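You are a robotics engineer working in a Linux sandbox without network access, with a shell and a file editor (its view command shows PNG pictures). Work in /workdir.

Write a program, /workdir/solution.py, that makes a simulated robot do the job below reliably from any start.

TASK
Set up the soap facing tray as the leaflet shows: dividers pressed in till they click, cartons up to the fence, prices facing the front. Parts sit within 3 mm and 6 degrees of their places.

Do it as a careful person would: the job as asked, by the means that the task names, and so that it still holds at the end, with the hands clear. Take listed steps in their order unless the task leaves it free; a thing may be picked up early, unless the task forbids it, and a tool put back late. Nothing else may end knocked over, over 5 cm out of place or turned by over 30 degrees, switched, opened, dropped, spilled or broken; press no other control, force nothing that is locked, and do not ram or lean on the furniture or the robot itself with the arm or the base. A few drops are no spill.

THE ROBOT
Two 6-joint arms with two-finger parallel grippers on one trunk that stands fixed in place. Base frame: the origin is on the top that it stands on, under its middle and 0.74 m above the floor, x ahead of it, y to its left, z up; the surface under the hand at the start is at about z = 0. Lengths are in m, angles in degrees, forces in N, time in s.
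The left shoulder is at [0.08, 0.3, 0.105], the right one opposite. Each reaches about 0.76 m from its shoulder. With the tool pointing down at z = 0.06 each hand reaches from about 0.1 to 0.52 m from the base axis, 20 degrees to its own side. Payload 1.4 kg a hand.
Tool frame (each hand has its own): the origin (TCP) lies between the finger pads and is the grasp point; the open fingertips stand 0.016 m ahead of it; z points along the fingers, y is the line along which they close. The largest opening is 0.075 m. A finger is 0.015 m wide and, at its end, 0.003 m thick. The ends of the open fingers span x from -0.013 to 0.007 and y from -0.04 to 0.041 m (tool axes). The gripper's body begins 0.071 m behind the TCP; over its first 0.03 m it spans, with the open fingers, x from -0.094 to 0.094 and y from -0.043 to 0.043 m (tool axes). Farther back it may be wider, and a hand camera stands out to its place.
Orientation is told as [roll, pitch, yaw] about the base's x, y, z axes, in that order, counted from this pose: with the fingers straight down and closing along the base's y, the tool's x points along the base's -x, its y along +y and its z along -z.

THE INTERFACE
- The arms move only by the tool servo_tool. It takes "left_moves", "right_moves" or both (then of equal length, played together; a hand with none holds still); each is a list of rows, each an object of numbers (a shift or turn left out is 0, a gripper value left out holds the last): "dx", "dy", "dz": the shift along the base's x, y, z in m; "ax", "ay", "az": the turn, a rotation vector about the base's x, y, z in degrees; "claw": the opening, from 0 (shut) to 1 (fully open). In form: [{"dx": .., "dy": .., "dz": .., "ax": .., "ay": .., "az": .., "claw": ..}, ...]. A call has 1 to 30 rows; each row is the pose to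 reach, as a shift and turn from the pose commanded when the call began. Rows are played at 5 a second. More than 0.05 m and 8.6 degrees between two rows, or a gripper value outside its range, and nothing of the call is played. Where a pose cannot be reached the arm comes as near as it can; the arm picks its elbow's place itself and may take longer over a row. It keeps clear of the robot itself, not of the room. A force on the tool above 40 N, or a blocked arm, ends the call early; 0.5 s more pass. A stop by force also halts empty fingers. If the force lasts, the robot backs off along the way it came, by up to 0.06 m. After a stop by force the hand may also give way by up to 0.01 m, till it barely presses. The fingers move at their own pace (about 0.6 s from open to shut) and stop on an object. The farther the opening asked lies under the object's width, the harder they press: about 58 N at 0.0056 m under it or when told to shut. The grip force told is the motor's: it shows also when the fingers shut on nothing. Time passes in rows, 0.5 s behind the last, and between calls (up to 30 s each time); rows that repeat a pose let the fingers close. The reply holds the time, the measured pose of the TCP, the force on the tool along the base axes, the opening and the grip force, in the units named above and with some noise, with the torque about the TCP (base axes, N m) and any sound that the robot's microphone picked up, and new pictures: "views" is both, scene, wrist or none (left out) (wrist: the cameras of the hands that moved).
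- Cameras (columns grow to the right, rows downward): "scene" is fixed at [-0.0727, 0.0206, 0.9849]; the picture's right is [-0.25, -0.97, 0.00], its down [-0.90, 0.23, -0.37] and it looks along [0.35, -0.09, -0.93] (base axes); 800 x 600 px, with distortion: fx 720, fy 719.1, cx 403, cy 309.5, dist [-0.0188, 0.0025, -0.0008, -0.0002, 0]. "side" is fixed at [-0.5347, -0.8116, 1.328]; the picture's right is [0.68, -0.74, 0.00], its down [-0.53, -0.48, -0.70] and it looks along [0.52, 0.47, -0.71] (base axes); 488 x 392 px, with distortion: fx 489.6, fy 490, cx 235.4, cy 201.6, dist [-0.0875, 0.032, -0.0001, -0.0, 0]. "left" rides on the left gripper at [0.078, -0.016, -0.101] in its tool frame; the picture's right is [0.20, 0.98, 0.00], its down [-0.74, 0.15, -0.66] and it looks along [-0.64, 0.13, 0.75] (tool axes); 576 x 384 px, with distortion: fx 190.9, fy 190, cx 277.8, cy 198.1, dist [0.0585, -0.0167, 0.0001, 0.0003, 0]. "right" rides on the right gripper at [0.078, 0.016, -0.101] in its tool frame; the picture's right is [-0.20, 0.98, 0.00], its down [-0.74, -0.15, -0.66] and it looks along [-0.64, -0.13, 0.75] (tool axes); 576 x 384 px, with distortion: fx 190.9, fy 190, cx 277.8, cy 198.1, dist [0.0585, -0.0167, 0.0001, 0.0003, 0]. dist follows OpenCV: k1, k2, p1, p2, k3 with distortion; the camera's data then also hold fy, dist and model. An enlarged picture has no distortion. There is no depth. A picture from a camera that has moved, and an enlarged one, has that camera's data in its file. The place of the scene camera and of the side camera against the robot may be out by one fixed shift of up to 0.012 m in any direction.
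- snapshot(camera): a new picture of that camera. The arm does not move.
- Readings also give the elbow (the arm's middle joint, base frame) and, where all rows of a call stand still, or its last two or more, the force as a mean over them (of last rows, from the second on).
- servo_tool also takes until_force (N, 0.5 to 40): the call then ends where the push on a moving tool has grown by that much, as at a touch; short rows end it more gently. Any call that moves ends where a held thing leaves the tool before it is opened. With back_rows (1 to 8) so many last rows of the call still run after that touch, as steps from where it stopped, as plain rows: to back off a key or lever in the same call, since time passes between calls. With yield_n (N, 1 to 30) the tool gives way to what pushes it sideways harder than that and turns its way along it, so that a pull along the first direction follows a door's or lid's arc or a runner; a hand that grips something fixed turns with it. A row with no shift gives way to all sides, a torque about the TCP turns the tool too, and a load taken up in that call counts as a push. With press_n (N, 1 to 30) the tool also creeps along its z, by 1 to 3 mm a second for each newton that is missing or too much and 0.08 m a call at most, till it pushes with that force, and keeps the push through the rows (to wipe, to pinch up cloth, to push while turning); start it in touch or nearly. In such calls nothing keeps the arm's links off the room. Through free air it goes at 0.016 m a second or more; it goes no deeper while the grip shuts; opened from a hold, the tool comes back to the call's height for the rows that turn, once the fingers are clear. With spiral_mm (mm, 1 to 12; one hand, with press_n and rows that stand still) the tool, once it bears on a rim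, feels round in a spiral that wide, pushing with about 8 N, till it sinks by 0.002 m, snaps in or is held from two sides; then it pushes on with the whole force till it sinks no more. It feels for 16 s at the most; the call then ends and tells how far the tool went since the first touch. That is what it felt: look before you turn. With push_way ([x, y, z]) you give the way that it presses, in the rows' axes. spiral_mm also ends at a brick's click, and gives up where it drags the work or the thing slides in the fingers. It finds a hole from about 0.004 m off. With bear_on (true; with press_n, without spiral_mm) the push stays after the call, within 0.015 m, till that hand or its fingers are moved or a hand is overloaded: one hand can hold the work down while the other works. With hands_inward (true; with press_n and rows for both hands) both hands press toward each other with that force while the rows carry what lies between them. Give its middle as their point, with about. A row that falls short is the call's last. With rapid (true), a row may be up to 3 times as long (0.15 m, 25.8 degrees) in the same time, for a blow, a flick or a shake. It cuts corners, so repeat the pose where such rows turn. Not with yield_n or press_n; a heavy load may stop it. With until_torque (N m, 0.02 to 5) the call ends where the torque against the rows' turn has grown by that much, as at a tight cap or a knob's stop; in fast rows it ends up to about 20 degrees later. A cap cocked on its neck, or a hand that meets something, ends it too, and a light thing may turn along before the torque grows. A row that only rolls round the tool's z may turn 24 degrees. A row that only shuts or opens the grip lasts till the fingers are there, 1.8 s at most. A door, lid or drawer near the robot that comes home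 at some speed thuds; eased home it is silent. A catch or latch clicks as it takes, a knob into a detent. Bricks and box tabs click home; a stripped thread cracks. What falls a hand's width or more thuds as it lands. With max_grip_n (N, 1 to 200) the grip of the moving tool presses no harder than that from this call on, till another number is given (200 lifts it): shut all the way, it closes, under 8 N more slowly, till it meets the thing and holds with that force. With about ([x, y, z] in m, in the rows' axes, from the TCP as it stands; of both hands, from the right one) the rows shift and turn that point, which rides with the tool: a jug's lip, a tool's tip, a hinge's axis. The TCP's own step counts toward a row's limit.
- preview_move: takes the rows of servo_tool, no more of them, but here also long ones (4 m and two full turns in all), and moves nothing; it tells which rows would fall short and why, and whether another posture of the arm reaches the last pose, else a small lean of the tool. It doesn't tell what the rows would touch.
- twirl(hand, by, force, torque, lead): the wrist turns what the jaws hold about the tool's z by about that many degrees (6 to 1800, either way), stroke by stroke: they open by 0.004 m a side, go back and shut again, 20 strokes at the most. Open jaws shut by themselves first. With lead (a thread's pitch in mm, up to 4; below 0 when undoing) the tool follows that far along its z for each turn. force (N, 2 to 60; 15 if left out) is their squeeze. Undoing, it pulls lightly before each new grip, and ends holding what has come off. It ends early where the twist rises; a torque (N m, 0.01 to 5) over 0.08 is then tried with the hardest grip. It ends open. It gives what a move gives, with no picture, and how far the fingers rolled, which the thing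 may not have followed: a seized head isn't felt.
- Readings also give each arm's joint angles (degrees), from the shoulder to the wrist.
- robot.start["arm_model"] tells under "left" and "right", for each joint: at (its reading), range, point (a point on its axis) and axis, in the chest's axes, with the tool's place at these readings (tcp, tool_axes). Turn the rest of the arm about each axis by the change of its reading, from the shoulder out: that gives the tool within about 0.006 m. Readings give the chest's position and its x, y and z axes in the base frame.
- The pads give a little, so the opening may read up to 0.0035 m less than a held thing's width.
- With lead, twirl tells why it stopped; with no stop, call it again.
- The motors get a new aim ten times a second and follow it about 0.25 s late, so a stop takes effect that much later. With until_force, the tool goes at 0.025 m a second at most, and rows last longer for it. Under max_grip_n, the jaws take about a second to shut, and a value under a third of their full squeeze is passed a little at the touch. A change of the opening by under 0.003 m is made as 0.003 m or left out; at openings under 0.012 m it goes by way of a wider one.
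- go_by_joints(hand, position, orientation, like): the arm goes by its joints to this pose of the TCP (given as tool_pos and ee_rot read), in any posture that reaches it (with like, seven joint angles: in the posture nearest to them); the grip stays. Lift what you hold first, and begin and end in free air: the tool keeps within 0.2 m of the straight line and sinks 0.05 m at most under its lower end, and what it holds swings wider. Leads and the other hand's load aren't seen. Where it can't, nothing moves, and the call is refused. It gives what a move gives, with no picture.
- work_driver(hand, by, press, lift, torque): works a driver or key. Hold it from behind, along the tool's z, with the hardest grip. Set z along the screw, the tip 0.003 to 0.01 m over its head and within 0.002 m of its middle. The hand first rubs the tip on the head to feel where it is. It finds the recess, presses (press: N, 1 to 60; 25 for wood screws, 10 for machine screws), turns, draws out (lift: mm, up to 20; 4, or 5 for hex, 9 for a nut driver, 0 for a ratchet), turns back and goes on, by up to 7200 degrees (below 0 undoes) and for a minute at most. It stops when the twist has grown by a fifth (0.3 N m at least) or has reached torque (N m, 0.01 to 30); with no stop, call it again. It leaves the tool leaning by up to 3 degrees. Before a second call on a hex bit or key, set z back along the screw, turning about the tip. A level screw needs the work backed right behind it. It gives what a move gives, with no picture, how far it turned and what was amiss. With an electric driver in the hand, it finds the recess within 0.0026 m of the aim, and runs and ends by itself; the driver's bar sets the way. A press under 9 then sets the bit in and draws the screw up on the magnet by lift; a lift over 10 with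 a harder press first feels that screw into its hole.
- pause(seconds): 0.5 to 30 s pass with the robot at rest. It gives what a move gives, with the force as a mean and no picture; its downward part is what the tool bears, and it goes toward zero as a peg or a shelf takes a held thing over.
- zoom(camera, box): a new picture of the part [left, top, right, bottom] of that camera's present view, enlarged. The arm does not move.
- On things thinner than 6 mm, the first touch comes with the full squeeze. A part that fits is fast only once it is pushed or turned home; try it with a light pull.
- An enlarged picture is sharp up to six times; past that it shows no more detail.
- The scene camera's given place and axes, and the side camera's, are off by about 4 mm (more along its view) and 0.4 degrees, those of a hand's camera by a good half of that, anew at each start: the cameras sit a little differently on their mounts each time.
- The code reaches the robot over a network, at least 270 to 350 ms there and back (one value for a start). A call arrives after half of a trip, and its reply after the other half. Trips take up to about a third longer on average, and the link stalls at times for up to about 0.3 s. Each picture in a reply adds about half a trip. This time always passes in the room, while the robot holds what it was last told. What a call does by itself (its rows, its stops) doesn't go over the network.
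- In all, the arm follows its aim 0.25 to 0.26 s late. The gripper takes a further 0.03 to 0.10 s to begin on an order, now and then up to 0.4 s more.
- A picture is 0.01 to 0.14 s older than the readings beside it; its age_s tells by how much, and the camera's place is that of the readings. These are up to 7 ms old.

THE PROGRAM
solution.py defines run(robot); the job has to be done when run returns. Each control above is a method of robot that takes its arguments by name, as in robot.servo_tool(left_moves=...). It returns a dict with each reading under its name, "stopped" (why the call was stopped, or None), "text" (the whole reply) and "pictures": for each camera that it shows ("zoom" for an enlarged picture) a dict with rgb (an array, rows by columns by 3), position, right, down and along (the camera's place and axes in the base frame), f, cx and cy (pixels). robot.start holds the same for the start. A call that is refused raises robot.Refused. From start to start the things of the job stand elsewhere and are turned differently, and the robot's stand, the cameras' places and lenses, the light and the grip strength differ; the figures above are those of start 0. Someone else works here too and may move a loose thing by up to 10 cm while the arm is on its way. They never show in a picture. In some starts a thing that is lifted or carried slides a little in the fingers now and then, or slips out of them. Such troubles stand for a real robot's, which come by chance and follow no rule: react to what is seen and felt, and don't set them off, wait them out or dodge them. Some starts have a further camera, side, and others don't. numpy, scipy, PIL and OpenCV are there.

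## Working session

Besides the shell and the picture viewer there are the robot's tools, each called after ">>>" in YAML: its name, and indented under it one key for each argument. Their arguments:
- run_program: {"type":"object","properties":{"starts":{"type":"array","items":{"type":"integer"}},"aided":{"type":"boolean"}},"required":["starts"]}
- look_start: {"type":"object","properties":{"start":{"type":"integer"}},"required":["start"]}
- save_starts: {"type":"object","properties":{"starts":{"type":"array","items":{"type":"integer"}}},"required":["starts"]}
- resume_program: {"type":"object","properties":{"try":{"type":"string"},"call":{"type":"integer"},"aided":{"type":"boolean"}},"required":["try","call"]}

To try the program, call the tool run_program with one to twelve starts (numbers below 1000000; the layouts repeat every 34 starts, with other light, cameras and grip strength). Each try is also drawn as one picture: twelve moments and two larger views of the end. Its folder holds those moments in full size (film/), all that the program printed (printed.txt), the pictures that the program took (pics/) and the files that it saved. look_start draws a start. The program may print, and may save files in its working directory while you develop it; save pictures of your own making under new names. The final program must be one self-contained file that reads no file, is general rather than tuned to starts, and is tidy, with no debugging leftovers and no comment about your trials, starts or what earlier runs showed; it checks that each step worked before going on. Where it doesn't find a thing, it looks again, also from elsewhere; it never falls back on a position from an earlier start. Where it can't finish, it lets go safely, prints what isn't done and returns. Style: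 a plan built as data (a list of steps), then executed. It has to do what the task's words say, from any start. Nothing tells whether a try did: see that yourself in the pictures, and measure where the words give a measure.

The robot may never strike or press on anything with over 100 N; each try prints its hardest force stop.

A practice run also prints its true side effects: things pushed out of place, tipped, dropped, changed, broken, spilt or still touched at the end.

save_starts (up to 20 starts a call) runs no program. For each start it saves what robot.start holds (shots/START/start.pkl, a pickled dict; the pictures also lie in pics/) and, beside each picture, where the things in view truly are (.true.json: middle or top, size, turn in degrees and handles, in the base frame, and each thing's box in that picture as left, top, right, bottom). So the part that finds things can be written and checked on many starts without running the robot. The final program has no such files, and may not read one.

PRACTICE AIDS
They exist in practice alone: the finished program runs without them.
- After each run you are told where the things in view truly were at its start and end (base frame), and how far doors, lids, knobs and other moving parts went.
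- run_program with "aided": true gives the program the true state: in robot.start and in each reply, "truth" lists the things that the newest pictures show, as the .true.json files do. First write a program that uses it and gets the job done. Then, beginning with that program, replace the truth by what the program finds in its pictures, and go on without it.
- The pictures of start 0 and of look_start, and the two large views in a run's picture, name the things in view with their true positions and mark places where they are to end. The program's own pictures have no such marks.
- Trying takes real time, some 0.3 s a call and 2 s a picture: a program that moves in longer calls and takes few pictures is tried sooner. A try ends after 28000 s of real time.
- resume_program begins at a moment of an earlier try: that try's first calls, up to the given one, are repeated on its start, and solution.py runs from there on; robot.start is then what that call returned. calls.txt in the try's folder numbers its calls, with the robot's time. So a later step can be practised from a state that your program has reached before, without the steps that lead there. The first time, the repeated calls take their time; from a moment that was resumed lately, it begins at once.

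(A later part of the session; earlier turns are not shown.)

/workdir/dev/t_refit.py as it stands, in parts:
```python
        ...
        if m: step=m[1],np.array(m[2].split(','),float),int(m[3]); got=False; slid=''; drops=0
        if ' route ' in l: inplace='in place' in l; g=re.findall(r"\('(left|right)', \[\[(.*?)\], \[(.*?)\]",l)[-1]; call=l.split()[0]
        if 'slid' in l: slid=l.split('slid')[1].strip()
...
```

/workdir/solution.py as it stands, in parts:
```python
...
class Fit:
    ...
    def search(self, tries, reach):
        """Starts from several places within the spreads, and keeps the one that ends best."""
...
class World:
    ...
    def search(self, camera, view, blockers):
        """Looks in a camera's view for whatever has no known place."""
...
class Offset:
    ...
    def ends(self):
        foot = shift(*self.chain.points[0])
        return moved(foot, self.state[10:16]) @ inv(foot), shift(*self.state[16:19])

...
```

View /tmp/ends.png

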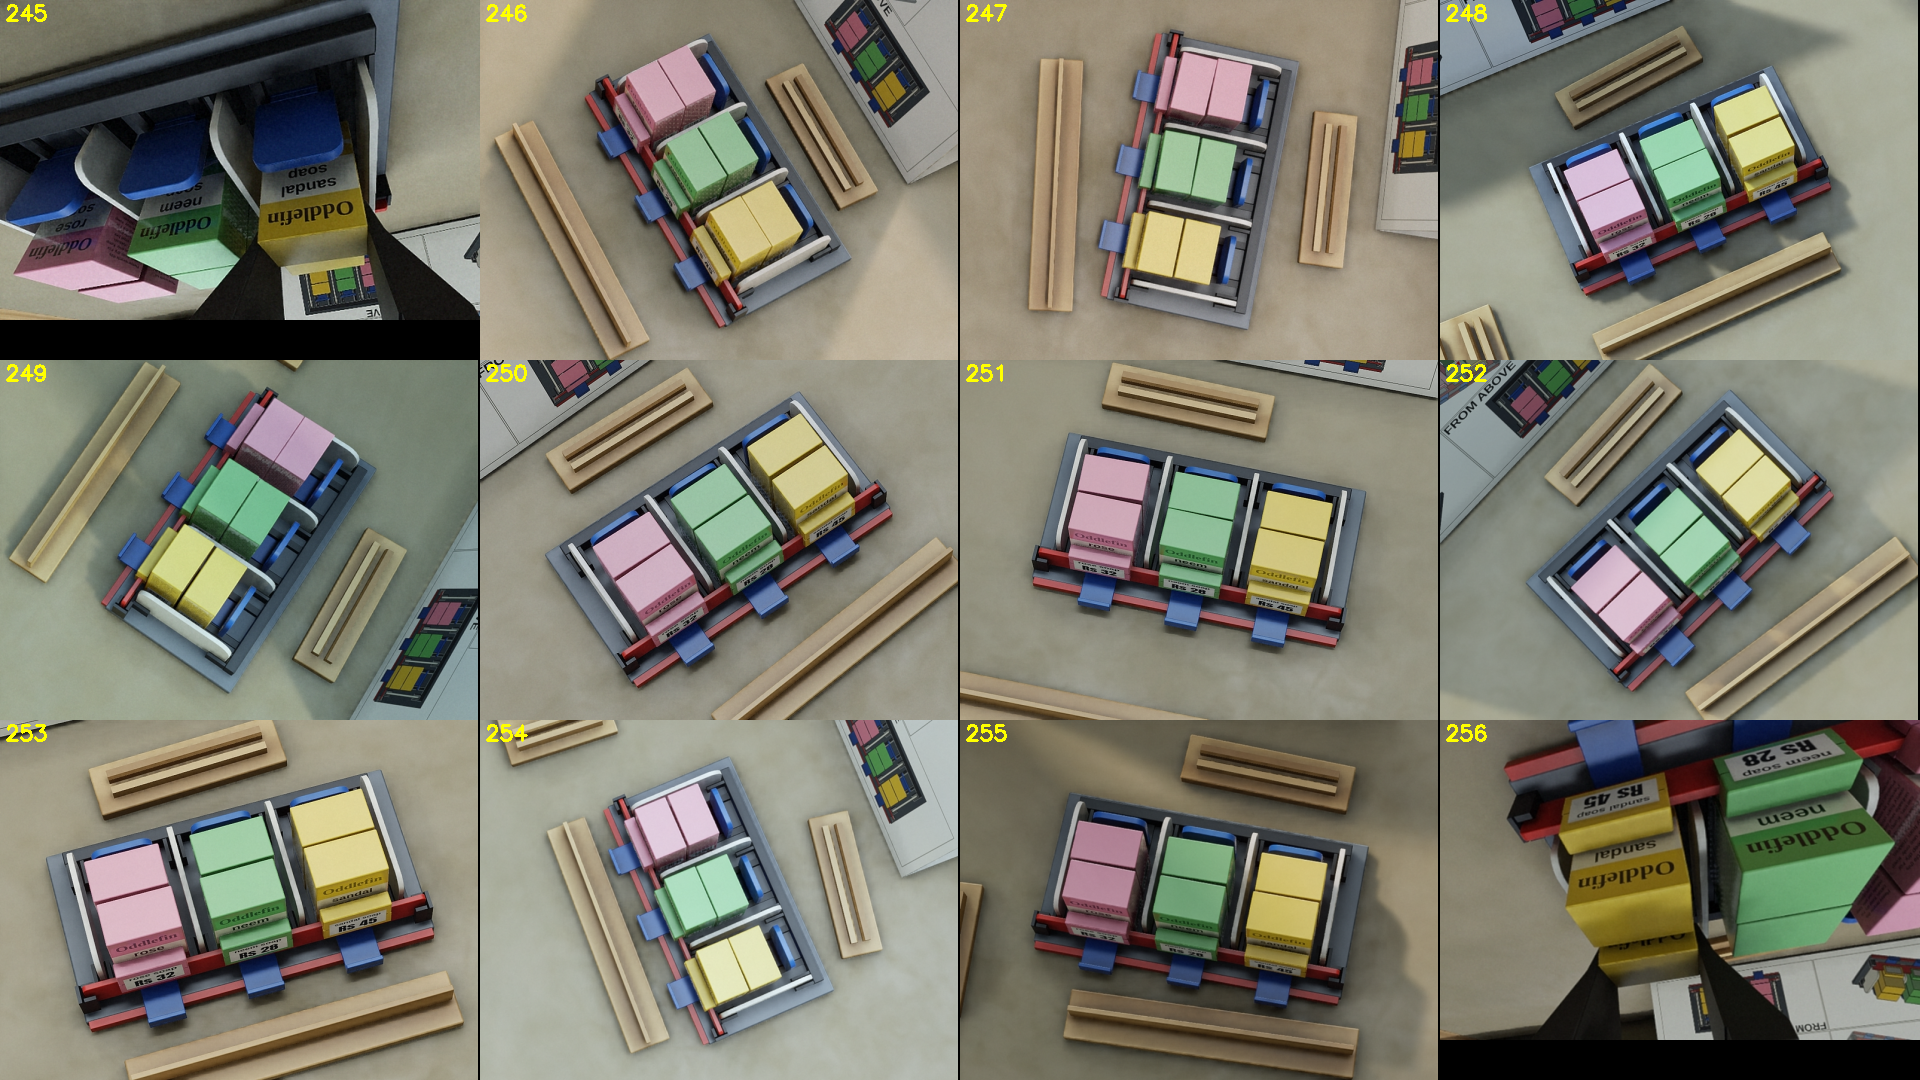

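```bash
cd /workdir && python - <<'E'
import glob,re,cv2,numpy as np
T=[]
for r,s in (('041',245),('041',256)):
    f=sorted(glob.glob(f'runs/{r}_start{s}/pics/*_zoom.png'),key=lambda p:int(re.search(r'/(\d+)_zoom',p)[1]))[-1]
    T.append(cv2.resize(cv2.imread(f),(640,480)))
cv2.imwrite('/tmp/ends.png',np.hstack(T))
E
grep -nE "open\(|pickle|np\.load|imread|imwrite|truth|DBG|TODO|import os|import sys|json" solution.py | head; echo ---; grep -nE "#" solution.py | grep -v -- "-------" | head -40; echo ---; grep -niE "trial|earlier run|start [0-9]|layout|practice|tuned" solution.py; awk 'length>120' solution.py | wc -l; python -m py_compile solution.py && echo ok; cat runs/04[01]_*/printed.txt | sed -E 's/^At the [a-z ]+: //; s/(pink|green|yellow) //g; s/(left|right) //' | sort | uniq -c | sort -rn; for d in runs/04[01]_*; do [ -s $d/printed.txt ] && echo $d; done | wc -l
```

```text
---
174:# Each paint's tone against the table's: on a level face, and on an upright one.
776:# Tones relative to the table's: paint, mean, spread.
1079:# What comes as one: its name, the paint to look for, that paint's area from above, and its members.
1086:# The parts by paint: name, how many, and how they lie if they come loose.
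1090:# The slots that take a part: the holder, and the part's middle there (mm).
1093:# The turns after which a part has nearly the same outline, but is another way round.
1906:# Ways to hold a part, in its own axes: the box that is held (mm), the way the fingers close, the way they come in
1907:# (and whether also from the other side), how deep they reach (mm), the places across (mm), and a price.
1925:# The turns that leave a part looking the same, and the ways in which it can be set down on the table.
2111:    # -- by way of a place to set the part down
2190:    # -- from hand to hand
2256:    # -- the choice
2295:# The leaflet's steps in their order. Each lists its parts, with the place of each one's middle on the tray (mm).
2344:    # -- moving
2412:    # -- the hand cameras
2516:    # -- the scene camera
2602:# Where a hand goes to search the table (x, y, roll), and to see the tray (its offsets from the tray, lean, roll).
2611:# For each kind: the grip (N); the heights over its seat (m) at which it meets its guides and at which it is surely
2612:# between them; how closely it is aimed (m); and along which of its own axes its seat does not hold it.
2619:# Where to aim on one try after another, in steps of twice the aim's tolerance.
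2621:# A carton comes down in the middle of the room that its lane has: how far behind its place, and how high over it (m).
2623:# It is set down a little behind its place, to keep it off what stands in front of it.
---
1173:        trial = Thing(part.name, part.pose @ flip)
1175:            fit = Fit([view], around + [trial], [trial],
1176:                      [Freedom([trial], shift(*apply(trial.pose, trial.shape.middle)), scale * spread)], 6)
1177:        share = fit.share(trial) * min(1.0, fit.count.get(trial, 0) / 60) + 0.02 + 0.03 * (trial.pose[2, 2] > 0.9)
1178:        printed = 0.18 * print_vote(view, around, trial) if part.kind == "ticket" else 0
1180:        results.append((vote, len(results), share, trial.pose))
0
ok
      6 the camera does not show the sled as expected.
      5 the ticket lies another way than it seemed to.
      4 the ticket sticks in its guides.
      3 the camera does not show the ticket as expected.
      2 the ticket does not go between its guides.
      2 the sled does not lie as it seemed to.
      2 the fence sticks in its guides.
      2 the arm was stopped: the pose is out of its reach.
      1 the hand has no free way down.
      1 the hand cannot come over its goal.
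      1 the fingers did not close on the ticket.
      1 the fingers did not close on the sled.
      1 the camera does not show the carton and the tray as expected.
13
```

View /tmp/ends.png

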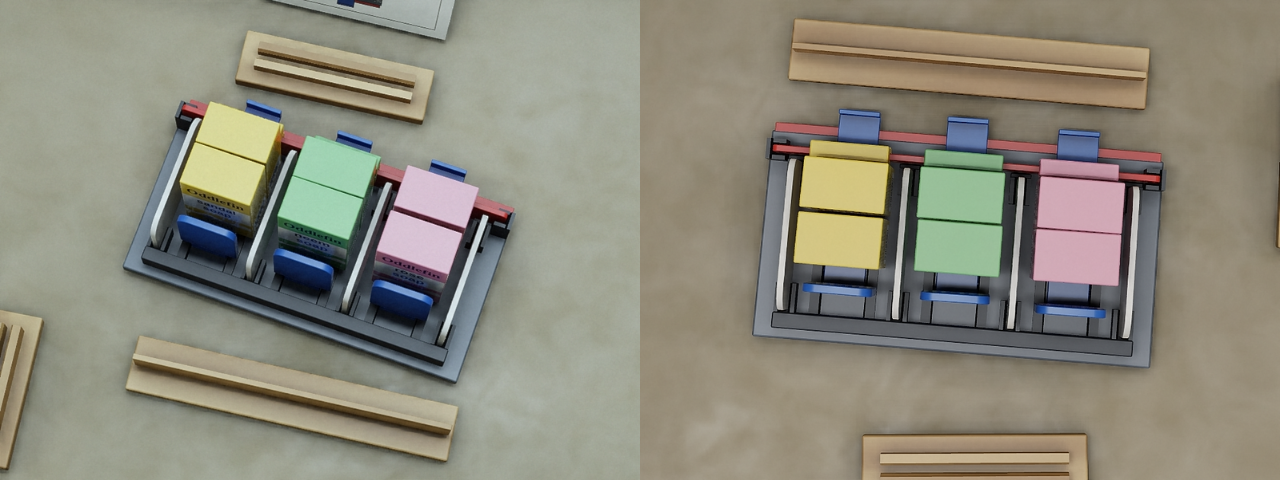

